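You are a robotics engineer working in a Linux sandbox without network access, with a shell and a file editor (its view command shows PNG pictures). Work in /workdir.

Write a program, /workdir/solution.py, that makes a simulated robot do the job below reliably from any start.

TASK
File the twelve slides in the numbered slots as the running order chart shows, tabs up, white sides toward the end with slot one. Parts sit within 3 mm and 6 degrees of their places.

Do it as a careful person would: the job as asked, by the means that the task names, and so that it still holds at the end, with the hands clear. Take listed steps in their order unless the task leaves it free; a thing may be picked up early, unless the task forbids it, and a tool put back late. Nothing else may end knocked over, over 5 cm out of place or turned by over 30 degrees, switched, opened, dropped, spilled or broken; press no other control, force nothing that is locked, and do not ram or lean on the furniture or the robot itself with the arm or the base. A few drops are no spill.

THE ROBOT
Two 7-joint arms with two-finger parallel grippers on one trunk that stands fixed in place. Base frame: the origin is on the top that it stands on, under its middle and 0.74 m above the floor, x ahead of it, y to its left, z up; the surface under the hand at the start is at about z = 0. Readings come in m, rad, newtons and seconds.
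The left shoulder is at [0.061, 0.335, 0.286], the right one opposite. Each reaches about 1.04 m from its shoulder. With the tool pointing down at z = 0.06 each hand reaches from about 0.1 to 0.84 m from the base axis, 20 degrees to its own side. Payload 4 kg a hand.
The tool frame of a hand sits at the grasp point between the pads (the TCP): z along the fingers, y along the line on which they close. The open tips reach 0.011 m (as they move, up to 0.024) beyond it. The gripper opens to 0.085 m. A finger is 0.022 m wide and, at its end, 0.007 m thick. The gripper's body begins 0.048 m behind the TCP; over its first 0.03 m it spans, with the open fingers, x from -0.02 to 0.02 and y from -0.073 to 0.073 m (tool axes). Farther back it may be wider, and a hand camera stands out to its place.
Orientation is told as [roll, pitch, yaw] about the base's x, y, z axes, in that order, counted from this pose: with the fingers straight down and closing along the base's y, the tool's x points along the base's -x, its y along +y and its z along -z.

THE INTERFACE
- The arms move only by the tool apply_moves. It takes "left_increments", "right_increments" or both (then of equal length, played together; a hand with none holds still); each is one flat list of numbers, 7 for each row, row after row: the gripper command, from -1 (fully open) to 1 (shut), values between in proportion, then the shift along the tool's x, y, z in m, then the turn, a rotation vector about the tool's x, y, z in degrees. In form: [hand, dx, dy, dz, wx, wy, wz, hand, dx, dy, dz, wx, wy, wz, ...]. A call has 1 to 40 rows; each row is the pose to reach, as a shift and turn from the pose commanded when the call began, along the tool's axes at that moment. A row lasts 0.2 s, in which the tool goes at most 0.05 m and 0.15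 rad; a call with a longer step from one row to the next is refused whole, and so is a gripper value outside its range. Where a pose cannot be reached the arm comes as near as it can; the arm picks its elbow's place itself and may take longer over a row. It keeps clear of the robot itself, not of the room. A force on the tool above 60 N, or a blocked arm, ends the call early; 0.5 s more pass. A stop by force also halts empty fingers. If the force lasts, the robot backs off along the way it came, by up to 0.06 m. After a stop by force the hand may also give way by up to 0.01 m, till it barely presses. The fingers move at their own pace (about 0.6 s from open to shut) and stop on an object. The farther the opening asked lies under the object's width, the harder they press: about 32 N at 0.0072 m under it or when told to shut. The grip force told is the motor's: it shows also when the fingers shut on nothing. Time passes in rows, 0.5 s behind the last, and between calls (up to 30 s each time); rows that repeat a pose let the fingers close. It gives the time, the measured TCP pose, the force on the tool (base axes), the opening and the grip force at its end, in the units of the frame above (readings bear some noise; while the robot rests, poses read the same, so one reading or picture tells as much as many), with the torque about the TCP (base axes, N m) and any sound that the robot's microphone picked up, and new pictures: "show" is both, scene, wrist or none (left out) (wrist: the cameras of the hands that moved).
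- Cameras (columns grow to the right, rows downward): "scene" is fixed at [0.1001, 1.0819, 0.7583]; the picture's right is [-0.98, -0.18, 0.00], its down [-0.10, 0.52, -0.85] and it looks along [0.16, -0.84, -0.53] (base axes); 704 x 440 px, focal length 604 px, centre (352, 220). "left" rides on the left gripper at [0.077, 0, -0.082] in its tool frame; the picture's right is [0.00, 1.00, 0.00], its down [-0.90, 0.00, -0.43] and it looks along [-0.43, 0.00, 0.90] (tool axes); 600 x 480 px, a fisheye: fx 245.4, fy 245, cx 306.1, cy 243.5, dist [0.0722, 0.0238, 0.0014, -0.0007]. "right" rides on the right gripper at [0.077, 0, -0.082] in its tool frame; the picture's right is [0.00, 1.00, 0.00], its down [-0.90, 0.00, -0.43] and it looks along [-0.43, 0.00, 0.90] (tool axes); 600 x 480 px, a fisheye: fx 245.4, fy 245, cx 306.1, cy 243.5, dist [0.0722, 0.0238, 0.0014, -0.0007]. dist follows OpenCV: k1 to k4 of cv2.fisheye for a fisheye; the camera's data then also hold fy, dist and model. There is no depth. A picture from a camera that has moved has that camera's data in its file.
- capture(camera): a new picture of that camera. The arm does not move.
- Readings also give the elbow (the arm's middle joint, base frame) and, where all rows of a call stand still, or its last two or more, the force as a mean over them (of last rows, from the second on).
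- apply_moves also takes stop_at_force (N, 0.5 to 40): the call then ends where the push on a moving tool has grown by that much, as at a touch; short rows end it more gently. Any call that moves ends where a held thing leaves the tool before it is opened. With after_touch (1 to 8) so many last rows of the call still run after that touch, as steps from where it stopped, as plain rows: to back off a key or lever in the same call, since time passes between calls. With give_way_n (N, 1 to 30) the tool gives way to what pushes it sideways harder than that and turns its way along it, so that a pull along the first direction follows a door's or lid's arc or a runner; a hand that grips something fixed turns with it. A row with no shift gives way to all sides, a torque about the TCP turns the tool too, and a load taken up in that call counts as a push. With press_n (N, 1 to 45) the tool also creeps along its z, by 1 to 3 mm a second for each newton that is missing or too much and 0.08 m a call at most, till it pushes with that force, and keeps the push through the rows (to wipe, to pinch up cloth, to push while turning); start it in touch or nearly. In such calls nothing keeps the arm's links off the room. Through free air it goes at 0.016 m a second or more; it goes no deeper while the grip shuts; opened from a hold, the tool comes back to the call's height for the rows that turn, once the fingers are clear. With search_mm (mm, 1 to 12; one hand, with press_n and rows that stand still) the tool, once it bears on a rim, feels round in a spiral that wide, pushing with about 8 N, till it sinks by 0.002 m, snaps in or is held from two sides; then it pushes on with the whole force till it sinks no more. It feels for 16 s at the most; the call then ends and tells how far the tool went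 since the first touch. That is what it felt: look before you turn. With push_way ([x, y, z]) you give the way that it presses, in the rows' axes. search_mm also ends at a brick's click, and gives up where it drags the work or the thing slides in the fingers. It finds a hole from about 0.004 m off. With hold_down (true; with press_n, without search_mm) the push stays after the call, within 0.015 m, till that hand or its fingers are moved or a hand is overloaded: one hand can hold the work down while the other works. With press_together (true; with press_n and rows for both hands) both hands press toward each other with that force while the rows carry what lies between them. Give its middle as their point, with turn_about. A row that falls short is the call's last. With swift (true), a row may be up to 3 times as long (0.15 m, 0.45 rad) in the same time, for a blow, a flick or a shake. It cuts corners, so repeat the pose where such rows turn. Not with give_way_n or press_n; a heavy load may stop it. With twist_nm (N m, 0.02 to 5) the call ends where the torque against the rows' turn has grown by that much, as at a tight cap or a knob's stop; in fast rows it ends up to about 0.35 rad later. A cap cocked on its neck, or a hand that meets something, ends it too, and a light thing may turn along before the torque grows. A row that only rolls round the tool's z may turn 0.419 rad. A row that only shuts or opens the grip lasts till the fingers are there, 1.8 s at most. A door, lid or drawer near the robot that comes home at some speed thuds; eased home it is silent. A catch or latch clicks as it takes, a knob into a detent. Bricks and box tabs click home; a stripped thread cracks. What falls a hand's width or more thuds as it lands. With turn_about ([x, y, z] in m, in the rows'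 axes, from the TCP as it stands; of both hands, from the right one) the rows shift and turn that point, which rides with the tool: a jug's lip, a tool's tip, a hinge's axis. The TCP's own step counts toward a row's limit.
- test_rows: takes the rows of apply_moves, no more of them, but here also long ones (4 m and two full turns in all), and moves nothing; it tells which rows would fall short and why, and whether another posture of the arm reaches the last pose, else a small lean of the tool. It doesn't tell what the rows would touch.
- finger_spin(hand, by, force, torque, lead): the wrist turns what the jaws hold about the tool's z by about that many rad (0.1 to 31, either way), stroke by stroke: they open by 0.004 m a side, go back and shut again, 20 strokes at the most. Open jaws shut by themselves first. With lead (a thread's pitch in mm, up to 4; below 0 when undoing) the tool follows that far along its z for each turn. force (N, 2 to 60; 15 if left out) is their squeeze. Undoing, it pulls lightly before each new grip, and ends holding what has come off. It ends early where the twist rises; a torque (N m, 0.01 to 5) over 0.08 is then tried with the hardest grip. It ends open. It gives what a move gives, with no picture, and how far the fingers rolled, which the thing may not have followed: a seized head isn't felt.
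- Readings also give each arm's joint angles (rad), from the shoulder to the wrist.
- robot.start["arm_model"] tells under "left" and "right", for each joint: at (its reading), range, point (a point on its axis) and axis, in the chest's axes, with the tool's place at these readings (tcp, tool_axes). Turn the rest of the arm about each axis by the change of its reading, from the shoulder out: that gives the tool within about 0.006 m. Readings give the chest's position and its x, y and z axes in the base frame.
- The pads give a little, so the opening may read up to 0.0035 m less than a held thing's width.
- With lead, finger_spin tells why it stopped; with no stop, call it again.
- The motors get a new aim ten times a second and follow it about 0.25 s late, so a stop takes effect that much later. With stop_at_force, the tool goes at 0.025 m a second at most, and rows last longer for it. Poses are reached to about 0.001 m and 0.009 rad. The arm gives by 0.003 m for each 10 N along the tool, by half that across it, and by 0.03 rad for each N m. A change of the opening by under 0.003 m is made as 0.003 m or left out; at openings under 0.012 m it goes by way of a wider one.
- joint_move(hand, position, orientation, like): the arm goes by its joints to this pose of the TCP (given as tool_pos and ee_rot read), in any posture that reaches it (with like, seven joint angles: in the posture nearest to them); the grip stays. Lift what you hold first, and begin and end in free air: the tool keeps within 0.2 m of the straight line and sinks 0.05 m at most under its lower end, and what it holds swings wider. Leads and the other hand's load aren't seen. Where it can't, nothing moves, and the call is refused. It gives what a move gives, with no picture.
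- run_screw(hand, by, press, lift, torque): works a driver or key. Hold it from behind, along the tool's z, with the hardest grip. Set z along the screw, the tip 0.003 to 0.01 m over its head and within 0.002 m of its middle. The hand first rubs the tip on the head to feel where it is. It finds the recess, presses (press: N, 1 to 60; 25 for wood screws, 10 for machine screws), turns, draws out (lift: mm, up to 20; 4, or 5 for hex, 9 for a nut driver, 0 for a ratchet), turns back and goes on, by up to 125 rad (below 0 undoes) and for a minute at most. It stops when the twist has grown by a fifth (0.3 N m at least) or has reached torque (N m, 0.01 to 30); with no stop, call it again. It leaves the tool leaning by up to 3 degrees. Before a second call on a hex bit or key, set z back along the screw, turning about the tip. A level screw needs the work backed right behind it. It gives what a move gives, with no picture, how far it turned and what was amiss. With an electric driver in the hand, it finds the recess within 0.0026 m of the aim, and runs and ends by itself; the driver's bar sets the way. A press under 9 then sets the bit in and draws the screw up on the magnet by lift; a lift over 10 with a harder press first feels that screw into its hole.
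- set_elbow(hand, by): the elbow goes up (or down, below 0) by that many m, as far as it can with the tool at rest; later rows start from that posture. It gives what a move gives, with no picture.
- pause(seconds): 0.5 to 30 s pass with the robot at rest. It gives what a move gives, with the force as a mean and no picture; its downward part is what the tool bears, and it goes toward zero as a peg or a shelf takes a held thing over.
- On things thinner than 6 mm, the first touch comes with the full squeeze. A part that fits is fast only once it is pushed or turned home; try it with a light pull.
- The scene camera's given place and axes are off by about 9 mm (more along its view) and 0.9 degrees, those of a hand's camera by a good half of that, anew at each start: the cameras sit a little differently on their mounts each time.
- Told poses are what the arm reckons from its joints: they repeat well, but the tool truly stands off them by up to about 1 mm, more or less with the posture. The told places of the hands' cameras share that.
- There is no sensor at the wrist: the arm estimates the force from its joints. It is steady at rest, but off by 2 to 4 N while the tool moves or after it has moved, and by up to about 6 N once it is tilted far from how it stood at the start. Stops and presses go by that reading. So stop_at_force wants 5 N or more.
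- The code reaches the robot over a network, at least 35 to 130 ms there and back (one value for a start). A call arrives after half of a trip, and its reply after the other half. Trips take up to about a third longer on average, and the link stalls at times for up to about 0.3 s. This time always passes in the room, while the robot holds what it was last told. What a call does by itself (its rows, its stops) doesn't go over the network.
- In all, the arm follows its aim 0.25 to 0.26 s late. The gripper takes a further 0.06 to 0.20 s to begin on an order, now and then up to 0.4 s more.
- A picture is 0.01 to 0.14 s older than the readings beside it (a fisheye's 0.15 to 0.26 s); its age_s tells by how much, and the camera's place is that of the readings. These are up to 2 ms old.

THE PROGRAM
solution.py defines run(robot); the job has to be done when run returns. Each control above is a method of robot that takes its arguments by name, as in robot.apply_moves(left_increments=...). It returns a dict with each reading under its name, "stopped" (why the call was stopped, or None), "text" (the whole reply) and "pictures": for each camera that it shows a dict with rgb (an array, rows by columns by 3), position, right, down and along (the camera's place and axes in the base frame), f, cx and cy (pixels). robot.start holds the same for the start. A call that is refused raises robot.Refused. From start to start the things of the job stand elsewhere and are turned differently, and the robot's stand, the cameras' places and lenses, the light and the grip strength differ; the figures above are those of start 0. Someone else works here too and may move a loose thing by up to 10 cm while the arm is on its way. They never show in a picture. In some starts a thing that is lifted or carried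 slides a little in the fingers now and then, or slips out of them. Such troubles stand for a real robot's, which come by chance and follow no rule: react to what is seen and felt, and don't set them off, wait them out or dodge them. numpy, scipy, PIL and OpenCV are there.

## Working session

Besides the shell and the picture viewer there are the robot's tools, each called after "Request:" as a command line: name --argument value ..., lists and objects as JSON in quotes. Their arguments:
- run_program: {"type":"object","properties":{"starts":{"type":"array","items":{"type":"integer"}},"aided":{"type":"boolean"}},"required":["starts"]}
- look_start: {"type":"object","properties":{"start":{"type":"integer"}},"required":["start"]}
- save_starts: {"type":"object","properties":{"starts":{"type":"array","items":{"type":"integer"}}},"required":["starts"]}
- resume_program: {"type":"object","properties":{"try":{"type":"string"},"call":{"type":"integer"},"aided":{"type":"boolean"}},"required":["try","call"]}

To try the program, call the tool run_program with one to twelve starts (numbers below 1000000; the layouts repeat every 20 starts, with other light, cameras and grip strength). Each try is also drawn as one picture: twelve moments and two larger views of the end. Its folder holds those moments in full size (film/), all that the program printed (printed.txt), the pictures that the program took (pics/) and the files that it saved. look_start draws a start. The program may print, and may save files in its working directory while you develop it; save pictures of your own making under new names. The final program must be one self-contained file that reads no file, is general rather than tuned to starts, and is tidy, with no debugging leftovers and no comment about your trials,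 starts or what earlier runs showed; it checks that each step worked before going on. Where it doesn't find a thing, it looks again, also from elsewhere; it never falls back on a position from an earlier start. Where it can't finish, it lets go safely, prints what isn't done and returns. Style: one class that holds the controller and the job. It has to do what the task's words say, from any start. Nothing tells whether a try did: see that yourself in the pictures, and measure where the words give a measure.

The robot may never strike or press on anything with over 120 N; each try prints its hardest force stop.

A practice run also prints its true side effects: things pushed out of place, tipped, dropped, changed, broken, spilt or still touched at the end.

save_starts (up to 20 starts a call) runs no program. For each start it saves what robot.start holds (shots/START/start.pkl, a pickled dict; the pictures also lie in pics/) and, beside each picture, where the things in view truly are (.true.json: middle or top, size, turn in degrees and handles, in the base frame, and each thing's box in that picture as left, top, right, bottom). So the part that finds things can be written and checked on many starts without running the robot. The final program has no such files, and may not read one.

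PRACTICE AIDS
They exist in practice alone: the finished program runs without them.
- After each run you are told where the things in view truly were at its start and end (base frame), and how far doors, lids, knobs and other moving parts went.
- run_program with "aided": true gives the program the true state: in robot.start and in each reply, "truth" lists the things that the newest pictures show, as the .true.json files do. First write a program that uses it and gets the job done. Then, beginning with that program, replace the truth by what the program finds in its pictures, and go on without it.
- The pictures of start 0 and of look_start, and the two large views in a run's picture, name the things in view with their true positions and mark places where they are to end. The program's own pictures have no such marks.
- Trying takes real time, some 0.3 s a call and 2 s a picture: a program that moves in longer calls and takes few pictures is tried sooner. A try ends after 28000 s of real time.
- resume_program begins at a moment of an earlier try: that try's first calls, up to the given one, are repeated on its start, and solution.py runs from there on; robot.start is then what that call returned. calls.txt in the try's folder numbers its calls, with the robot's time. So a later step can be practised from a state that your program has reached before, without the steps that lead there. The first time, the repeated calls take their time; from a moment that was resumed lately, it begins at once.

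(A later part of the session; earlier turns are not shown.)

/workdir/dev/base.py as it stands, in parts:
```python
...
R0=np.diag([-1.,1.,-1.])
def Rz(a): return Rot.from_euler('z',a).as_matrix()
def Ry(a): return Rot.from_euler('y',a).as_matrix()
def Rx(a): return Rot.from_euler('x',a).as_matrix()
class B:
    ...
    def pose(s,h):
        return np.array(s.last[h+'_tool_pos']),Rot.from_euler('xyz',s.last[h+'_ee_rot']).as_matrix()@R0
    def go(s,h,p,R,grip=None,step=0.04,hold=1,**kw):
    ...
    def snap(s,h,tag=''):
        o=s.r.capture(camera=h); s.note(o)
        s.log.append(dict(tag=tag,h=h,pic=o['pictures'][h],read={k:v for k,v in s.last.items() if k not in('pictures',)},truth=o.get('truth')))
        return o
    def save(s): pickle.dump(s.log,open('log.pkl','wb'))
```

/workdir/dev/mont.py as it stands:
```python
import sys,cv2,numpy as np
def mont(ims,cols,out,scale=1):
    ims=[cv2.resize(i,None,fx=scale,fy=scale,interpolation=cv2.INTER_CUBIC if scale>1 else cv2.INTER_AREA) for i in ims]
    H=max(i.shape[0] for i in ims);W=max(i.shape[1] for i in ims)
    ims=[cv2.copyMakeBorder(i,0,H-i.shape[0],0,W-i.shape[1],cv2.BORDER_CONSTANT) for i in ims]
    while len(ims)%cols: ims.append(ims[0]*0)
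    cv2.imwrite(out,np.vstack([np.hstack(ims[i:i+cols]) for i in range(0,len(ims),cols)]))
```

Request:
run_program --starts '[10]' --aided true

```text
start 10: the program ran to its end; ended at 133 s after 118 calls; force stops 0; side effects: none; picture: runs/004_start10/film.png
truly, at the start (base frame, m): slide file middle [0.212, 0.001, 0.019], turned 19.0 degrees; lightning slide middle [0.282, -0.327, 0.031], turned -55.0 degrees; rainbow slide middle [0.24, 0.216, 0.031], turned -112.0 degrees; sunset slide middle [0.335, -0.29, 0.055], turned -55.0 degrees; moon slide middle [0.33, 0.267, 0.055], turned -112.0 degrees; lighthouse slide middle [0.302, 0.368, 0.031], turned -112.0 degrees; mountain slide middle [0.289, -0.223, 0.055], turned -55.0 degrees; oak slide middle [0.299, 0.192, 0.055], turned -112.0 degrees; sailboat slide middle [0.382, -0.358, 0.055], turned -55.0 degrees; dunes slide middle [0.271, 0.292, 0.031], turned -112.0 degrees; barn slide middle [0.236, -0.259, 0.031], turned -55.0 degrees; bridge slide middle [0.361, 0.343, 0.055], turned -112.0 degrees; sunflower slide middle [0.329, -0.394, 0.031], turned -55.0 degrees; running order chart middle [0.631, -0.117, 0.133], turned -80.0 degrees; viewing rack middle [0.309, -0.308, 0.02], turned -55.0 degrees; viewing rack middle [0.3, 0.28, 0.02], turned -112.0 degrees
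truly, at the end (base frame, m): slide file middle [0.212, 0.001, 0.019], turned 19.0 degrees; lightning slide middle [0.282, -0.327, 0.031], turned -55.0 degrees; rainbow slide middle [0.24, 0.216, 0.031], turned -112.0 degrees; sunset slide middle [0.335, -0.29, 0.055], turned -55.0 degrees; lighthouse slide middle [0.302, 0.368, 0.031], turned -112.0 degrees; mountain slide middle [0.289, -0.223, 0.055], turned -55.0 degrees; oak slide middle [0.196, 0.007, 0.031], turned -71.0 degrees; sailboat slide middle [0.382, -0.358, 0.055], turned -55.0 degrees; dunes slide middle [0.271, 0.292, 0.031], turned -112.0 degrees; barn slide middle [0.236, -0.259, 0.031], turned -55.0 degrees; sunflower slide middle [0.329, -0.394, 0.031], turned -55.0 degrees; viewing rack middle [0.309, -0.308, 0.02], turned -55.0 degrees; viewing rack middle [0.301, 0.28, 0.02], turned -112.0 degrees; pen pot middle [0.69, -0.55, 0.049], turned -90.0 degrees; running order chart middle [0.643, -0.118, 0.133], turned -83.0 degrees
.2] gap 0.05 22.3 None
go left [0.3046 0.1898 0.1685] err [-1.1  0.  -0.1] [-0.17 -0.12 -0.35] q [-0.532, 0.632, -1.527, 2.196, 0.749, 1.051, 2.117] F [0.4, 0.1, -0.5] gap 0.05 22.8 None
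{'name': 'oak slide', 'centre': [0.298, 0.192, 0.135], 'size': [0.05, 0.003, 0.05], 'yaw': -113.0, 'tilt': 0, 'foot_top_z': [0.11, 0.16]}
go left [0.2013 0.009  0.1515] err [ 1.1 -0.8 -0.9] [-0.22 -0.08  0.42] q [0.414, 0.536, -1.031, 2.026, 0.592, 0.908, 1.037] F [0.2, 0.1, -0.7] gap 0.05 22.1 None
go left [0.2013 0.009  0.1015] err [-0.3  0.3  0.1] [ 0.15 -0.07 -0.09] q [0.508, 0.618, -0.916, 2.093, 0.714, 0.78, 0.935] F [0.3, 0.6, 1.2] gap 0.05 22.2 None
go left [0.2013 0.009  0.0565] err [-0.  -0.1  7.5] [ 0.15 -0.07 -0.09] q [0.583, 0.682, -0.815, 2.129, 0.819, 0.681, 0.846] F [0.9, 0.6, 2.3] gap 0.05 22.5 stopped in row 15 (left hand): the force on the tool changed by as much as was asked; the commanded pose now lies on the row's line, as far along as the tool got
time: 130.5
left_tool_pos: [0.2013, 0.0089, 0.064]
left_ee_rot: [0.002, -0.002, 0.33]
left_force: [0.9, 0.6, 2.3]
left_ft_torque: [-0.11, 0.06, -0.06]
left_finger_gap: 0.05
left_grip_force: 22.5
left_joint angles: [0.583, 0.682, -0.815, 2.129, 0.819, 0.681, 0.846]
left_elbow: [0.2832, 0.192, 0.6149]
right_tool_pos: [0.3601, -0.3998, 0.2503]
right_ee_rot: [0.003, 0.002, 1.575]
right_force: [-1.2, 0.0, -1.3]
right_ft_torque: [0.11, -0.3, 0.18]
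right_finger_gap: 0.0853
right_grip_force: 0.1
right_joint angles: [2.07, -0.079, 2.311, 2.004, 0.068, 1.089, -1.356]
right_elbow: [0.0881, -0.347, 0.706]
left joints allow a turn about the tool's z of: [2.618, -5.585]
chest position: [0.0, 0.0001, 0.2859]
chest axes: [[1.0, 0.0, 0.0], [0.0, 1.0, 0.0], [0.0, 0.0, 1.0]]
stopped in row 15 (left hand): the force on the tool changed by as much as was asked; the commanded pose now lies on the row's line, as far along as the tool got
go left [0.2013 0.0089 0.064 ] err [ 0.8 -0.5  0.1] [ 0.15 -0.07 -0.09] q [0.581, 0.682, -0.815, 2.126, 0.819, 0.682, 0.85] F [1.0, 0.5, 1.4] gap 0.0599 0.0 None
go left [0.2013 0.009  0.1015] err [-0.5  1.1  0.3] [ 0.04 -0.11 -0.09] q [0.508, 0.613, -0.915, 2.096, 0.71, 0.777, 0.937] F [-0.2, 0.1, -1.0] gap 0.0599 0.1 None
{'name': 'oak slide', 'centre': [0.196, 0.007, 0.031], 'size': [0.05, 0.003, 0.05], 'yaw': -71.0, 'tilt': 0, 'foot_top_z': [0.006, 0.056]} {'name': 'slide file', 'centre': [0.212, 0.001, 0.019], 'size': [0.16, 0.082, 0.038], 'yaw': 19.0, 'tilt': 0, 'foot_top_z': [0.0, 0.038]}
```

```bash
cd /workdir; python3 - <<'E'
import re
L=open('runs/004_start10/printed.txt').read().split('\n')
for l in L[:75]:
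    if l.startswith('go'):
        m=re.match(r'go (\w+) (\[.*?\]) err (\[.*?\]) (\[.*?\]) q (\[.*?\]) F (\[.*?\]) gap (\S+) (\S+) (.*)',l)
        e=[float(x) for x in m[3].strip('[]').split()]
        if max(map(abs,e))>1.5 or m[9]!='None' or float(m[7])<0.08: print(l[:200])
    elif l.startswith('TOUCH'): print(l)
E
cd dev; python3 -c "
from mont import *
import pickle
L=pickle.load(open('../runs/004_start10/log.pkl','rb'))
for i,l in enumerate(L):
    c=[t for t in l['truth'] if 'chart' in t['name']]
    if c: print(i,l['tag'],c[0]['centre'],end='; ')
ims=[l['pic']['rgb'][...,::-1] for l in L]
mont(ims[-8:],4,'../pics/a.jpg',0.85)
"
```

```text
go right [ 0.36 -0.4   0.25] err [ 9.1  9.4 20.8] [ -0.08  -0.4  -23.02] q [2.157, -1.229, 0.848, 1.943, 0.925, 2.047, 3.06] F [-1.3, -1.2, 0.4] gap 0.0853 0.1 None
go right [ 0.182  -0.0043  0.1817] err [ 53.3 -44.9  31.8] [-0.11 -0.02  4.73] q [3.063, -0.581, 1.607, 2.026, 0.637, 1.176, 1.672] F [-1.2, -0.4, -1.0] gap 0.0853 0.1 None
go right [0.2201 0.0024 0.1005] err [ 16.2 -50.2 112.4] [0.22 0.05 4.73] q [3.063, -0.6, 1.595, 2.026, 0.654, 1.183, 1.655] F [0.0, -1.2, -0.1] gap 0.0853 0.1 None
go right [0.2263 0.0181 0.1061] err [ 10.8 -65.2 106.8] [  8.35 -12.75 -35.1 ] q [3.067, -0.602, 1.599, 2.023, 0.654, 1.185, 1.656] F [-0.4, -1.3, -0.4] gap 0.0853 0.0 None
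go right [0.2301 0.0065 0.1071] err [  8.5 -50.5 101.3] [ -8.12 -12.26 -76.62] q [3.06, -0.646, 1.567, 2.035, 0.696, 1.183, 1.674] F [-1.3, -1.4, -0.1] gap 0.0853 0.0 None
go right [ 0.1835 -0.0192  0.1507] err [ 54.1 -25.   57.6] [  9.63  14.29 -74.54] q [3.067, -0.634, 1.576, 2.037, 0.695, 1.18, 1.707] F [-1.4, -0.9, -1.2] gap 0.0853 0.1 None
go right [0.1995 0.0115 0.1077] err [ 38.5 -55.2  99.8] [  12.95   -0.72 -118.89] q [3.063, -0.611, 1.595, 2.042, 0.679, 1.154, 1.744] F [-0.6, -1.0, -1.2] gap 0.0853 0.2 None
go right [0.2038 0.0003 0.1005] err [ 34.6 -43.1 106. ] [ 1.0000e-02  2.3700e+00 -1.6218e+02] q [3.06, -0.628, 1.587, 2.04, 0.688, 1.157, 1.772] F [-1.8, -1.8, 0.0] gap 0.0853 0.1 None
go right [ 0.2067 -0.0053  0.1367] err [ 27.1 -29.5  57.4] [ -8.73  -8.8  121.44] q [3.065, -0.557, 1.676, 2.087, 0.644, 1.011, 1.297] F [-0.8, -0.4, -0.6] gap 0.0853 0.2 None
go right [ 0.2127 -0.0072  0.1005] err [ 21.8 -26.2  91.9] [ 4.15 -3.21 75.52] q [3.06, -0.578, 1.655, 2.096, 0.675, 1.011, 1.239] F [-0.3, -1.1, -0.9] gap 0.0853 0.1 None
go right [0.2104 0.0193 0.2331] err [ 23.4 -47.1 -36. ] [-3.47 -9.48 67.14] q [3.067, -0.572, 1.656, 2.077, 0.66, 1.016, 1.114] F [-1.1, -2.1, -0.6] gap 0.0853 0.1 None
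go left [0.47  0.05  0.005] err [-0.1 -0.5  6. ] [-0.11 -0.23  0.01] q [0.232, 0.93, -0.613, 1.663, 0.714, 0.782, 0.391] F [-0.7, 0.6, 2.7] gap 0.0856 0.2 stopped in row 14 (left hand): the force on t
TOUCH -1 [0.4699, 0.0495, 0.011] 0.0856 [-0.7, 0.6, 2.7]
go left [0.47  0.05  0.032] err [-1.   0.1 -1. ] [-0.11 -0.11  0.01] q [0.218, 0.895, -0.635, 1.662, 0.688, 0.819, 0.412] F [0.5, -0.4, 0.0] gap 0.0645 0.1 None
go left [0.47  0.05  0.005] err [-0.5  0.1 12.8] [0.   0.   0.01] q [0.227, 0.918, -0.618, 1.662, 0.7, 0.794, 0.403] F [-0.2, 0.2, 1.8] gap 0.0645 0.2 stopped in row 10 (left hand): the force on the t
TOUCH -0.5 [0.4695, 0.0501, 0.0178] 0.0645 [-0.2, 0.2, 1.8]
go left [0.47  0.05  0.035] err [-0.2  0.7 -0.3] [-0.11 -0.23  0.01] q [0.215, 0.888, -0.637, 1.656, 0.679, 0.826, 0.419] F [0.3, 0.1, -1.4] gap 0.0645 0.0 None
go left [0.47  0.05  0.032] err [-0.2 -0.7 -0.1] [0.17 0.29 0.01] q [0.222, 0.899, -0.635, 1.646, 0.677, 0.834, 0.422] F [0.3, 0.7, -1.0] gap 0.0551 0.1 None
go left [0.47  0.05  0.005] err [ 0.3 -0.8 15.2] [0.17 0.17 0.01] q [0.229, 0.918, -0.62, 1.649, 0.689, 0.81, 0.412] F [-1.2, 1.0, 1.1] gap 0.0551 0.1 stopped in row 9 (left hand): the force on the to
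TOUCH -0.3 [0.4703, 0.0492, 0.0202] 0.0551 [-1.2, 1.0, 1.1]
go left [0.47  0.05  0.035] err [ 0.6  0.7 -0.7] [-0.11 -0.17  0.01] q [0.218, 0.888, -0.632, 1.658, 0.677, 0.822, 0.421] F [-0.1, 0.8, -1.4] gap 0.0551 0.1 None
go left [0.47  0.05  0.032] err [-1.1 -0.1  0.5] [0.06 0.23 0.01] q [0.222, 0.895, -0.632, 1.651, 0.674, 0.831, 0.424] F [0.7, 1.2, -1.0] gap 0.0505 0.0 None
go left [0.47  0.05  0.005] err [-0.1 -0.4 16. ] [0.06 0.23 0.01] q [0.23, 0.915, -0.616, 1.653, 0.686, 0.808, 0.415] F [-0.2, 1.5, 1.6] gap 0.0505 0.2 stopped in row 8 (left hand): the force on the t
TOUCH -0.18 [0.4699, 0.0496, 0.021] 0.0505 [-0.2, 1.5, 1.6]
go left [0.47  0.05  0.035] err [-0.5  0.1 -0.4] [-0.23 -0.29  0.01] q [0.22, 0.885, -0.63, 1.66, 0.674, 0.819, 0.422] F [0.7, 0.2, -2.1] gap 0.0505 0.0 None
go left [0.47  0.05  0.032] err [0.5 0.3 0. ] [ 0.11  0.17 -0.05] q [0.222, 0.895, -0.628, 1.648, 0.672, 0.829, 0.428] F [0.0, 0.3, -0.6] gap 0.0424 0.0 None
go left [0.47  0.05  0.005] err [ 0.1 -0.3 17.2] [ 0.11  0.11 -0.05] q [0.23, 0.911, -0.614, 1.653, 0.682, 0.808, 0.419] F [-0.1, 0.9, 0.6] gap 0.0424 0.1 stopped in row 8 (left hand): the force on th
TOUCH 0 [0.4701, 0.0497, 0.0222] 0.0424 [-0.1, 0.9, 0.6]
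go left [0.47  0.05  0.035] err [-0.2  0.2 -0.4] [-0.11 -0.23  0.01] q [0.222, 0.887, -0.627, 1.658, 0.67, 0.82, 0.426] F [1.4, 0.2, -1.9] gap 0.0424 0.2 None
go left [0.47  0.05  0.032] err [0.3 0.  0.1] [0.11 0.23 0.01] q [0.223, 0.895, -0.627, 1.648, 0.668, 0.829, 0.429] F [0.8, 0.2, -0.5] gap 0.0 18.0 None
go left [0.47  0.05  0.005] err [-0.7 -0.1 18.9] [0.11 0.23 0.01] q [0.23, 0.908, -0.614, 1.655, 0.677, 0.81, 0.421] F [0.3, -0.4, 1.2] gap 0.0 18.8 stopped in row 7 (left hand): the force on the tool
TOUCH 1 [0.4693, 0.0499, 0.0239] 0.0 [0.3, -0.4, 1.2]
go left [0.47  0.05  0.035] err [ 1.1  0.1 -0.4] [-0.23 -0.17  0.01] q [0.222, 0.887, -0.625, 1.655, 0.668, 0.82, 0.429] F [-0.4, 0.1, -1.7] gap 0.0 18.5 None
0 view [0.631, -0.117, 0.133]; 1 view [0.631, -0.117, 0.133]; 2 view [0.631, -0.117, 0.133]; 3 view [0.631, -0.117, 0.133]; 4 view [0.631, -0.117, 0.133]; 5 view [0.631, -0.117, 0.133]; 6 view [0.631, -0.117, 0.133]; 7 view [0.631, -0.117, 0.133]; 8 view [0.631, -0.117, 0.133]; 9 view [0.631, -0.117, 0.133]; 14 view [0.631, -0.117, 0.133]; 26 view [0.631, -0.117, 0.133]; 27 view [0.631, -0.117, 0.133]; 28 view [0.631, -0.117, 0.133]; 29 view [0.631, -0.117, 0.133]; 30 view [0.631, -0.117, 0.133]; 31 view [0.631, -0.117, 0.133]; 32 gap [0.635, -0.117, 0.133]; 33 gap [0.643, -0.118, 0.133]; 34 gap [0.643, -0.118, 0.133]; 35 gap [0.643, -0.118, 0.133]; 36 gap [0.643, -0.118, 0.133]; 37 gap [0.643, -0.118, 0.133]; 42 over [0.643, -0.118, 0.133]; 43 in [0.643, -0.118, 0.133]; 44 open [0.643, -0.118, 0.133]; 45 up [0.643, -0.118, 0.133]; 
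```

View /workdir/pics/a.jpg

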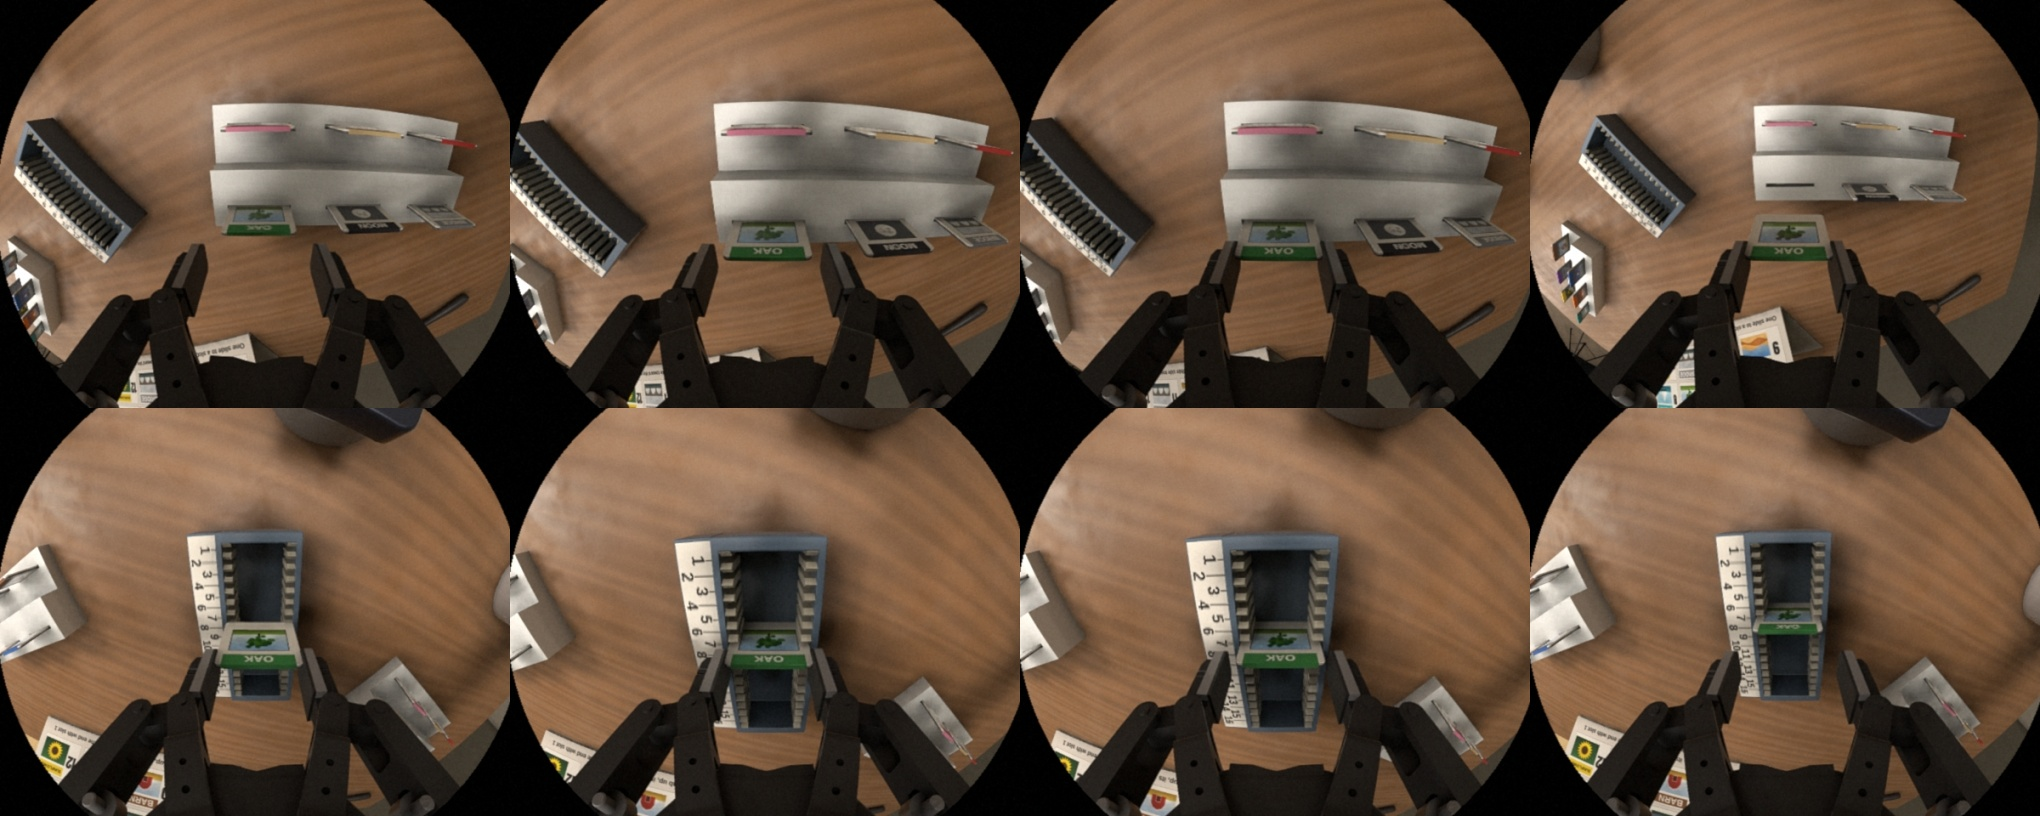

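```bash
cd /workdir; cat >> dev/base.py <<'E'
    def far(s,h,p,yaw,tilt=0,roll=0,grip=None):
        if grip is not None: s.grip[h]=grip
        base=np.array([0.06,0.33 if h=='left' else -0.33,0])
        wrap=lambda a:(a+np.pi)%(2*np.pi)-np.pi
        p0,R1=s.pose(h); y0,t0,r0=Rot.from_matrix(R1@R0).as_euler('ZYX')
        def par(p,y,t,r):
            R=Rz(y)@Ry(t)@Rx(r)@R0; w=np.array(p)-R[:,2]*0.31-base; az=np.arctan2(w[1],w[0])
            return np.array([np.hypot(w[0],w[1]),az,p[2],wrap(y-az-np.pi),t,r])
        a=par(p0,y0,t0,r0); c=par(p,yaw,tilt,roll)
        q7=s.last[h+'_joint angles'][6]*(-1 if h=='left' else 1)
        a[3]=q7+wrap(a[3]-q7)
        def at(u):
            v=a+(c-a)*u; R=Rz(v[3]+v[1]+np.pi)@Ry(v[4])@Rx(v[5])@R0
            P=base+[v[0]*np.cos(v[1]),v[0]*np.sin(v[1]),0]+R[:,2]*0.31; P[2]=v[2]; return P,R
        for n in range(1,200):
            W=[at(i/n) for i in range(n+1)]
            if all(np.linalg.norm(x[0]-y[0])<0.045 and Rot.from_matrix(x[1].T@y[1]).magnitude()<0.14 for x,y in zip(W,W[1:])): break
        W=W[1:]+W[-1:]; pr,Rr=p0,R1
        for i in range(0,len(W),20):
            rows=[]
            for P,R in W[i:i+20]: rows+=[s.grip[h],*(Rr.T@(P-pr)),*np.degrees(Rot.from_matrix(Rr.T@R).as_rotvec())]
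            s.last=s.r.apply_moves(**{h+'_increments':[float(x) for x in rows]},show='none'); pr,Rr=s.pose(h)
        print('far',h,np.round(p,3),'rel',round(np.degrees(c[3])),'err',np.round((pr-p)*1000,1),np.round(np.degrees(Rot.from_matrix(Rr@R.T).magnitude()),1),s.last[h+'_joint angles'],s.last['stopped'])
E
cat > dev/e3.py <<'E'
def run(robot):
    b=B(robot); d=np.radians
    f=np.array(b.truth['slide file']['centre']); y=d(b.truth['slide file']['yaw'])
    def view(h,c,yaw,tilt,roll,dist):
        R=Rz(yaw)@Ry(tilt)@Rx(roll)@R0
        al=R@np.array([-0.43,0,0.903]); cam=np.array(c)-al*dist
        p=cam-R@np.array([0.077,0,-0.082])
        b.far(h,p,yaw,tilt,roll); b.snap(h,'view')
    top=f+[0,0,0.019]
    b.far('right',[0.15,-0.68,0.3],d(-75-180))
    for h,sg in (('left',1),('right',-1)):
        b.far(h,[0.3,sg*0.2,0.33],d(sg*90),d(20)); b.snap(h,'over')
        b.far(h,[0.28,sg*0.2,0.33],d(sg*180),d(10)); b.snap(h,'over')
        for yaw,tilt,roll,dist in [(0,0,0,.25),(0,0,0,.16),(40,15,0,.17),(90,0,15,.17),(90,0,-15,.22),(135,10,0,.17),(180,0,0,.16),(220,10,0,.2),(260,0,0,.16),(260,10,0,.3)]:
            view(h,top,d(sg*yaw),d(tilt),d(roll),dist)
        b.far(h,[0.33,sg*0.2,0.25],d(180))
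        n='dunes slide' if h=='left' else 'lightning slide'; m='moon slide' if h=='left' else 'sunset slide'
        c=(np.array(b.truth[n]['centre'])+b.truth[m]['centre'])/2; ry=b.truth[n]['yaw']+90
        for yaw,tilt,roll,dist in [(180,0,0,.18),(135,10,0,.2),(90,10,0,.22),(90,10,-30*sg,.22),(90,10,30*sg,.22),(45,10,0,.2)]:
            view(h,c,d(ry+sg*yaw),d(tilt),d(roll),dist)
        if h=='left': b.far(h,[0.15,0.68,0.3],d(75+180))
    t=b.truth['mountain slide']; c=np.array(t['centre']); yaw=d(t['yaw']-90); R=Rz(yaw)@R0
    p=c+[0,0,0.025-0.012+0.021]+R[:,0]*0.006
    b.far(h,p+[0,0,0.1],yaw,grip=-0.5); b.go(h,p+[0,0,0.025],R); b.snap(h,'pre')
    b.go(h,p,R,step=0.005,stop_at_force=6)
    b.go(h,p,R,grip=0,hold=3); b.snap(h,'grip'); p=b.pose(h)[0]
    b.go(h,p+[0,0,0.016],R,step=0.005); b.snap(h,'held')
    for off in [(0,0),(1,0),(-1,0),(2,0),(-2,0),(0,1),(0,-1),(0,2),(0,-2)]:
        o=R@np.array([*off,0])*0.001
        b.go(h,p+o+[0,0,0.018],R,step=0.005); b.go(h,p+o+[0,0,0.013],R,step=0.005)
        b.go(h,p+o+[0,0,0.002],R,step=0.003,stop_at_force=5)
        print('RACK',off,np.round(R.T@(b.pose(h)[0]-p)*1000,1),b.last[h+'_force'],bool(b.last['stopped']))
        b.go(h,p+o+[0,0,0.016],R,step=0.005)
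    b.go(h,p+[0,0,0.08],R); b.snap(h,'held'); print('T',b.truth['mountain slide'],b.truth['viewing rack'])
    R=Rz(y+np.pi)@R0
    q=f+Rz(y)@np.array([-2.5*.009,0.011,0]); q[2]=0.038+0.038+0.021; q=q+R[:,0]*0.006
    b.far(h,q+[0,0,0.06],y+np.pi); b.go(h,q+[0,0,0.006],R); b.snap(h,'over')
    for off in [(0,0),(0,1),(0,-1),(0,1.5),(0,-1.5),(0,2),(0,-2),(0,3),(0,-3),(2,0),(-2,0),(3,0),(-3,0)]:
        o=R@np.array([*off,0])*0.001
        b.go(h,q+o+[0,0,0.010],R,step=0.005); b.go(h,q+o+[0,0,0.003],R,step=0.005); e0=np.round(R.T@(b.pose(h)[0]-q)*1000,1)
        b.go(h,q+o-[0,0,0.015],R,step=0.003,stop_at_force=5); b.snap(h,'try')
        print('FILE',off,e0,np.round(R.T@(b.pose(h)[0]-q)*1000,1),b.last[h+'_force'],bool(b.last['stopped']),b.truth['slide file']['centre'],b.truth['slide file']['yaw'],b.truth['mountain slide']['tilt'])
        b.go(h,q+o+[0,0,0.008],R,step=0.005)
    b.save()
E
cat dev/base.py dev/e3.py > solution.py
```

```text
(no output)
```

Request:
run_program --starts '[16]' --aided true

```text
start 16: the program ran to its end; ended at 238 s after 195 calls; force stops 0; side effects: sf mountain is still touched; picture: runs/005_start16/film.png
truly, at the start (base frame, m): slide file middle [0.292, -0.009, 0.019], turned -1.0 degrees; lightning slide middle [0.397, -0.192, 0.031], turned -88.0 degrees; rainbow slide middle [0.401, 0.126, 0.031], turned -97.0 degrees; sunset slide middle [0.461, -0.19, 0.055], turned -88.0 degrees; moon slide middle [0.475, 0.2, 0.055], turned -97.0 degrees; lighthouse slide middle [0.421, 0.289, 0.031], turned -97.0 degrees; mountain slide middle [0.458, -0.108, 0.055], turned -88.0 degrees; oak slide middle [0.465, 0.118, 0.055], turned -97.0 degrees; sailboat slide middle [0.464, -0.272, 0.055],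 turned -88.0 degrees; dunes slide middle [0.411, 0.208, 0.031], turned -97.0 degrees; barn slide middle [0.394, -0.11, 0.031], turned -88.0 degrees; bridge slide middle [0.485, 0.281, 0.055], turned -97.0 degrees; sunflower slide middle [0.4, -0.274, 0.031], turned -88.0 degrees; viewing rack middle [0.429, -0.191, 0.02], turned -88.0 degrees; pen pot middle [0.64, -0.45, 0.049], turned -90.0 degrees; viewing rack middle [0.443, 0.204, 0.02], turned -97.0 degrees
truly, at the end (base frame, m): slide file middle [0.292, -0.009, 0.019], turned -1.0 degrees; lightning slide middle [0.397, -0.192, 0.031], turned -88.0 degrees; rainbow slide middle [0.401, 0.126, 0.031], turned -97.0 degrees; sunset slide middle [0.461, -0.19, 0.055], turned -88.0 degrees; moon slide middle [0.475, 0.2, 0.055], turned -97.0 degrees; lighthouse slide middle [0.421, 0.289, 0.031], turned -97.0 degrees; mountain slide middle [0.264, 0.003, 0.071], turned -91.0 degrees; oak slide middle [0.465, 0.118, 0.055], turned -97.0 degrees; sailboat slide middle [0.464, -0.271, 0.055], turned -88.0 degrees; dunes slide middle [0.411, 0.208, 0.031], turned -97.0 degrees; barn slide middle [0.395, -0.11, 0.031], turned -88.0 degrees; bridge slide middle [0.485, 0.281, 0.055], turned -97.0 degrees; sunflower slide middle [0.4, -0.273, 0.031], turned -88.0 degrees; viewing rack middle [0.429, -0.19, 0.02], turned -88.0 degrees; viewing rack middle [0.443, 0.204, 0.02], turned -97.0 degrees; running order chart middle [0.622, 0.001, 0.133], turned -89.0 degrees
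5] F [-0.3, -0.1, -0.2] gap 0.05 20.8 None
go right [0.2737 0.0023 0.1   ] err [ 0.3 -0.  -0.5] [-0.11  0.35 -0.18] q [-1.412, -0.874, -1.855, 1.948, -0.956, 1.124, -0.052] F [-0.6, 1.0, 1.4] gap 0.05 21.0 None
go right [0.2737 0.0023 0.082 ] err [ 0.3 -0.  13.5] [ 0.22 -0.4   0.16] q [-1.407, -0.878, -1.859, 1.963, -0.972, 1.101, -0.035] F [-0.5, -0.4, 2.0] gap 0.05 21.1 stopped in row 4 (right hand): the force on the tool changed by as much as was asked; the commanded pose now lies on the row's line, as far along as the tool got
FILE (-2, 0) [-1.7  0.  -2.5] [-1.7  0.   1.5] [-0.5, -0.4, 2.0] True [0.292, -0.009, 0.019] -1.0 1
go right [0.2737 0.0023 0.105 ] err [ 0.  -0.3 -0. ] [-0.23 -0.11  0.22] q [-1.4, -0.867, -1.843, 1.946, -0.944, 1.127, -0.056] F [-1.1, -0.3, 0.4] gap 0.05 20.9 None
go right [0.2787 0.0022 0.107 ] err [-0.1  0.2 -0.1] [ 0.12  0.28 -0.29] q [-1.421, -0.866, -1.845, 1.934, -0.942, 1.14, -0.056] F [-2.0, 0.6, 1.8] gap 0.05 21.0 None
go right [0.2787 0.0022 0.1   ] err [0.1 0.3 0.2] [-0.29 -0.11  0.22] q [-1.419, -0.878, -1.854, 1.939, -0.955, 1.124, -0.045] F [-1.4, 0.4, 0.5] gap 0.05 20.8 None
go right [0.2787 0.0022 0.082 ] err [-0.6 -0.6 -0.3] [ 0.    0.11 -0.12] q [-1.438, -0.904, -1.887, 1.963, -1.002, 1.093, -0.012] F [-3.4, -0.4, 1.5] gap 0.05 21.0 None
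FILE (3, 0) [ 3.1 -0.3 -3.2] [ 2.4  0.6 15.3] [-3.4, -0.4, 1.5] False [0.292, -0.009, 0.019] -1.0 2
go right [0.2787 0.0022 0.105 ] err [ 0.5 -0.1  0.4] [ 0.12  0.11 -0.12] q [-1.417, -0.869, -1.843, 1.939, -0.949, 1.134, -0.047] F [-2.0, -1.1, -3.0] gap 0.05 21.2 None
go right [0.2727 0.0023 0.107 ] err [ 0.3  0.7 -0.4] [ 0.11 -0.   -0.12] q [-1.398, -0.866, -1.836, 1.946, -0.948, 1.134, -0.059] F [-1.0, -0.6, 0.4] gap 0.05 20.9 None
go right [0.2727 0.0023 0.1   ] err [-0.2 -0.  -0.4] [0.   0.   0.22] q [-1.403, -0.874, -1.848, 1.955, -0.962, 1.121, -0.044] F [-1.2, 1.1, 1.3] gap 0.05 21.2 None
go right [0.2727 0.0023 0.082 ] err [-0.9 -0.1 12.4] [ 0.11 -0.    0.28] q [-1.407, -0.883, -1.859, 1.962, -0.976, 1.11, -0.031] F [-1.1, 0.7, -0.7] gap 0.05 21.0 stopped in row 4 (right hand): the force on the tool changed by as much as was asked; the commanded pose now lies on the row's line, as far along as the tool got
FILE (-3, 0) [-3.2  0.  -2.6] [-3.9  0.2  2.6] [-1.1, 0.7, -0.7] True [0.292, -0.009, 0.019] -1.0 5
go right [0.2727 0.0023 0.105 ] err [ 0.3 -0.2  0.2] [ 0.11 -0.   -0.12] q [-1.4, -0.867, -1.838, 1.95, -0.951, 1.133, -0.054] F [-0.9, -1.1, 0.5] gap 0.05 20.8 None
```

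```bash
cd /workdir; grep -E '^(far|RACK|FILE|T )' runs/005*/printed.txt | cut -c1-170
```

```text
far right [ 0.15 -0.68  0.3 ] rel 1 err [ 0.6  0.1 -1.1] 0.3 [-1.778, 0.182, -0.541, 1.714, 0.094, 1.271, -0.089] None
far left [0.3  0.2  0.33] rel -84 err [-0.3  0.5  0.2] 0.2 [0.037, -0.15, -0.047, 1.979, -0.368, 1.299, 1.581] None
far left [0.28 0.2  0.33] rel 38 err [ 0.3 -0.1 -0.2] 0.3 [-0.176, -0.284, -0.581, 1.983, -0.093, 1.239, -0.37] None
far left [ 0.262 -0.009  0.182] rel -121 err [0.2 0.6 0.2] 0.3 [0.36, 0.539, -0.977, 1.848, 0.52, 1.035, 1.595] None
far left [ 0.3   -0.009  0.1  ] rel -125 err [-0.6 -0.1 -0.3] 0.2 [0.401, 0.7, -0.838, 1.888, 0.682, 0.867, 1.553] None
far left [0.309 0.005 0.106] rel -99 err [ 0.8 -0.5  0.5] 0.5 [0.166, 0.703, -0.836, 1.902, 0.356, 0.75, 1.307] None
far left [ 0.311 -0.005  0.107] rel -45 err [-0.4  0.3  0. ] 0.5 [0.449, 0.705, -0.531, 1.702, 0.148, 0.988, 0.581] None
far left [ 0.262 -0.027  0.151] rel -19 err [-0.4  0.2 -0.2] 0.3 [1.049, 0.401, -0.257, 1.984, 0.529, 0.759, -0.096] None
far left [0.281 0.002 0.108] rel 13 err [-0.   0.2  0.1] 0.2 [0.883, 0.414, -0.154, 2.135, 0.234, 0.44, -0.438] None
far left [ 0.284 -0.009  0.1  ] rel 57 err [ 0.4 -0.2 -0.3] 0.3 [0.997, 0.515, 0.017, 1.937, -0.012, 0.693, -0.967] None
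far left [ 0.286 -0.014  0.137] rel 104 err [0.4 0.1 0.3] 0.3 [1.351, 0.487, 0.335, 1.866, 0.019, 0.84, -1.765] None
far left [ 0.291 -0.017  0.1  ] rel 136 err [-0.7  0.8 -0.6] 0.5 [1.269, 0.548, 0.4, 1.916, -0.297, 0.74, -2.1] None
far left [0.295 0.009 0.233] rel 139 err [ 0.5 -0.4  0.4] 0.5 [1.386, 0.396, 0.515, 1.669, -0.068, 1.237, -2.262] None
far left [0.33 0.2  0.25] rel 26 err [-0.8  0.1  0.7] 0.3 [0.84, 0.042, 0.414, 2.014, -0.019, 1.091, -0.422] None
far left [0.443 0.204 0.124] rel 11 err [-0.1  0.4 -0.7] 0.2 [0.611, 0.482, 0.408, 1.936, -0.265, 0.778, 0.073] None
far left [0.438 0.211 0.142] rel -39 err [ 1.1 -0.3  1.4] 0.4 [0.307, 0.347, 0.108, 2.063, -0.25, 0.614, 0.895] None
far left [0.443 0.207 0.161] rel -87 err [-0.8 -0.4 -0.6] 0.3 [0.108, 0.394, -0.091, 1.908, -0.187, 0.834, 1.625] None
far left [0.385 0.211 0.146] rel -80 err [ 4.2 -0.9  1.2] 2.2 [-0.234, 0.204, -0.572, 2.532, -0.464, -0.084, 1.827] None
far left [0.501 0.197 0.146] rel -87 err [0.4 0.1 0. ] 0.2 [0.101, 0.904, -0.15, 1.133, -0.086, 1.623, 1.527] None
far left [0.45  0.209 0.142] rel -131 err [-0.3 -0.5  0.3] 0.1 [-0.068, 0.543, -0.389, 1.775, 0.068, 0.96, 2.157] None
far left [0.15 0.68 0.3 ] rel -1 err [ 0.5  1.6 -0.5] 0.4 [-0.719, 0.168, 0.717, 1.737, -0.115, 1.283, 0.159] None
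far right [ 0.3  -0.2   0.33] rel 84 err [0.4 0.2 0.3] 0.3 [-1.121, -0.271, -0.908, 1.962, -0.559, 1.456, 1.902] None
far right [ 0.28 -0.2   0.33] rel -38 err [ 0.3 -0.1 -0.3] 0.3 [-1.393, -0.888, -0.714, 1.981, -0.677, 1.731, 0.688] None
far right [ 0.262 -0.009  0.182] rel 122 err [-0.2 -0.6 -0. ] 0.4 [-1.374, -0.555, -1.955, 1.904, -0.592, 1.082, 2.801] None
far right [ 0.3   -0.009  0.1  ] rel 127 err [-0.2 -0.9  0.1] 0.2 [-1.672, -0.656, -2.255, 1.939, -0.668, 0.871, 2.911] None
far right [ 0.309 -0.023  0.106] rel 101 err [-0.4  0.2  0.3] 0.3 [-1.88, -0.695, -2.204, 1.936, -0.894, 1.11, 2.59] None
far right [ 0.273 -0.013  0.107] rel 23 err [ 0.4  0.1 -0.5] 0.3 [-1.211, -0.744, -1.913, 2.121, -0.831, 0.696, 1.342] None
far right [0.322 0.009 0.151] rel 45 err [-0.1  0.5  0.2] 0.3 [-1.817, -0.785, -2.122, 1.611, -0.752, 1.421, 1.442] None
far right [ 0.281 -0.02   0.108] rel -11 err [-0.3 -0.9  0.2] 0.3 [-1.353, -0.738, -1.838, 2.164, -1.068, 0.864, 0.935] None
far right [ 0.284 -0.009  0.1  ] rel -55 err [ 0.3  0.9 -0.4] 0.3 [-1.41, -0.946, -1.749, 1.965, -1.026, 1.203, 0.07] None
far right [ 0.286 -0.004  0.137] rel -103 err [ 0.2 -0.1  0.3] 0.4 [-1.306, -0.813, -1.84, 1.883, -0.712, 1.065, -0.97] None
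far right [ 0.291 -0.001  0.1  ] rel -135 err [ 0.1 -0.1 -0.2] 0.4 [-1.447, -0.901, -1.831, 1.93, -0.977, 1.152, -1.389] None
far right [ 0.295 -0.027  0.233] rel -138 err [ 0.  -0.5  0.1] 0.2 [-1.346, -0.796, -1.614, 1.677, -0.627, 1.468, -1.592] None
far right [ 0.33 -0.2   0.25] rel -26 err [ 0.1  0.5 -0.2] 0.1 [-1.623, -0.192, -1.841, 1.977, -0.206, 1.119, -0.129] None
far right [ 0.429 -0.191  0.124] rel -19 err [ 0.3 -0.7  0.1] 0.3 [-2.187, -0.621, -2.187, 1.932, -0.632, 0.923, 0.349] None
far right [ 0.423 -0.197  0.142] rel 31 err [-0.5  0.1  0.2] 0.2 [-2.374, -0.401, -2.417, 2.091, -0.609, 0.7, 1.182] None
far right [ 0.429 -0.194  0.161] rel 79 err [ 0.7  0.1 -0.5] 0.3 [-2.55, -0.414, -2.553, 1.944, -0.52, 0.911, 1.897] None
far right [ 0.371 -0.193  0.146] rel 64 err [9.6 7.7 2.9] 5.3 [-2.356, -0.173, -2.637, 2.482, -1.187, 0.127, 2.419] None
far right [ 0.487 -0.189  0.146] rel 82 err [-0.3  0.1 -0.1] 0.2 [-2.724, -0.92, -2.534, 1.213, -0.548, 1.709, 1.864] None
far right [ 0.435 -0.197  0.142] rel 124 err [ 0.7 -0.2  0.3] 0.3 [-2.538, -0.545, -2.519, 1.822, -0.501, 1.049, 2.651] None
far right [ 0.464 -0.108  0.189] rel -27 err [ 0.2  0.3 -0.5] 0.3 [-1.984, -0.773, -1.901, 1.611, -0.752, 1.316, 0.239] None
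RACK (0, 0) [ 0.1 -0.3 -1.7] [-1.7, -1.1, 0.6] False
RACK (1, 0) [ 0.7 -0.3 -1.7] [-2.7, -1.6, 0.8] False
RACK (-1, 0) [-1.   0.3 -9.7] [-1.3, 0.6, 1.2] True
RACK (2, 0) [ 1.7 -0.  -1.8] [-3.2, 1.0, -0.4] False
RACK (-2, 0) [ -1.7  -0.4 -10. ] [-0.1, -2.0, 0.0] True
RACK (0, 1) [ 0.5  1.1 -9.7] [0.4, -0.7, 0.0] True
RACK (0, -1) [ 0.1 -0.8 -9.7] [-0.8, 1.8, -0.1] True
RACK (0, 2) [ 0.3  2.  -9.5] [0.2, -0.5, -0.4] True
RACK (0, -2) [ 0.3 -2.4 -9.6] [-2.8, 2.1, 1.2] True
T {'name': 'mountain slide', 'centre': [0.457, -0.107, 0.136], 'size': [0.05, 0.003, 0.05], 'yaw': -88.0, 'tilt': 1, 'foot_top_z': [0.111, 0.161]} {'name': 'viewing rack'
far right [0.276 0.002 0.157] rel -58 err [-1.4 -1.4 -0.2] 0.4 [-1.36, -0.784, -1.765, 1.881, -0.831, 1.22, -0.129] None
FILE (0, 0) [-0.1 -0.1 -2.8] [-0.3  0.1 15.3] [-0.1, -1.4, 2.4] False [0.292, -0.009, 0.019] -1.0 2
FILE (0, 1) [ 0.5  1.5 -3.3] [ 0.   1.3 15.3] [-2.2, 1.7, 0.0] False [0.292, -0.009, 0.019] -1.0 2
FILE (0, -1) [ 0.5 -0.9 -2.3] [ 0.5 -0.3  1.7] [-2.0, 2.0, 0.2] True [0.292, -0.009, 0.019] -1.0 2
FILE (0, 1.5) [ 0.1  1.9 -2.5] [-0.8  1.5 15. ] [-1.8, 2.5, -0.2] False [0.292, -0.009, 0.019] -1.0 2
FILE (0, -1.5) [-0.1 -1.5 -3.5] [ 0.1 -1.2  0.6] [0.4, -2.0, -0.4] True [0.292, -0.009, 0.019] -1.0 2
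FILE (0, 2) [ 0.5  2.2 -2.8] [ 0.   1.6 15.1] [-1.2, 0.7, -1.1] False [0.292, -0.009, 0.019] -1.0 2
FILE (0, -2) [-0.1 -1.8 -3.6] [ 0.2 -2.1 -0.2] [-0.1, 1.7, 0.7] True [0.292, -0.009, 0.019] -1.0 1
FILE (0, 3) [-0.1  3.2 -3.2] [-0.2  2.7  1.2] [0.0, 0.7, 0.2] True [0.292, -0.009, 0.019] -1.0 1
FILE (0, -3) [-0.2 -3.  -2.9] [ 0.3 -2.9  0. ] [-0.7, -2.0, -0.3] True [0.292, -0.009, 0.019] -1.0 0
FILE (2, 0) [ 1.5  0.5 -3.2] [2.  0.6 2.4] [-1.7, -0.8, 0.1] True [0.292, -0.009, 0.019] -1.0 0
FILE (-2, 0) [-1.7  0.  -2.5] [-1.7  0.   1.5] [-0.5, -0.4, 2.0] True [0.292, -0.009, 0.019] -1.0 1
FILE (3, 0) [ 3.1 -0.3 -3.2] [ 2.4  0.6 15.3] [-3.4, -0.4, 1.5] False [0.292, -0.009, 0.019] -1.0 2
FILE (-3, 0) [-3.2  0.  -2.6] [-3.9  0.2  2.6] [-1.1, 0.7, -0.7] True [0.292, -0.009, 0.019] -1.0 5
```

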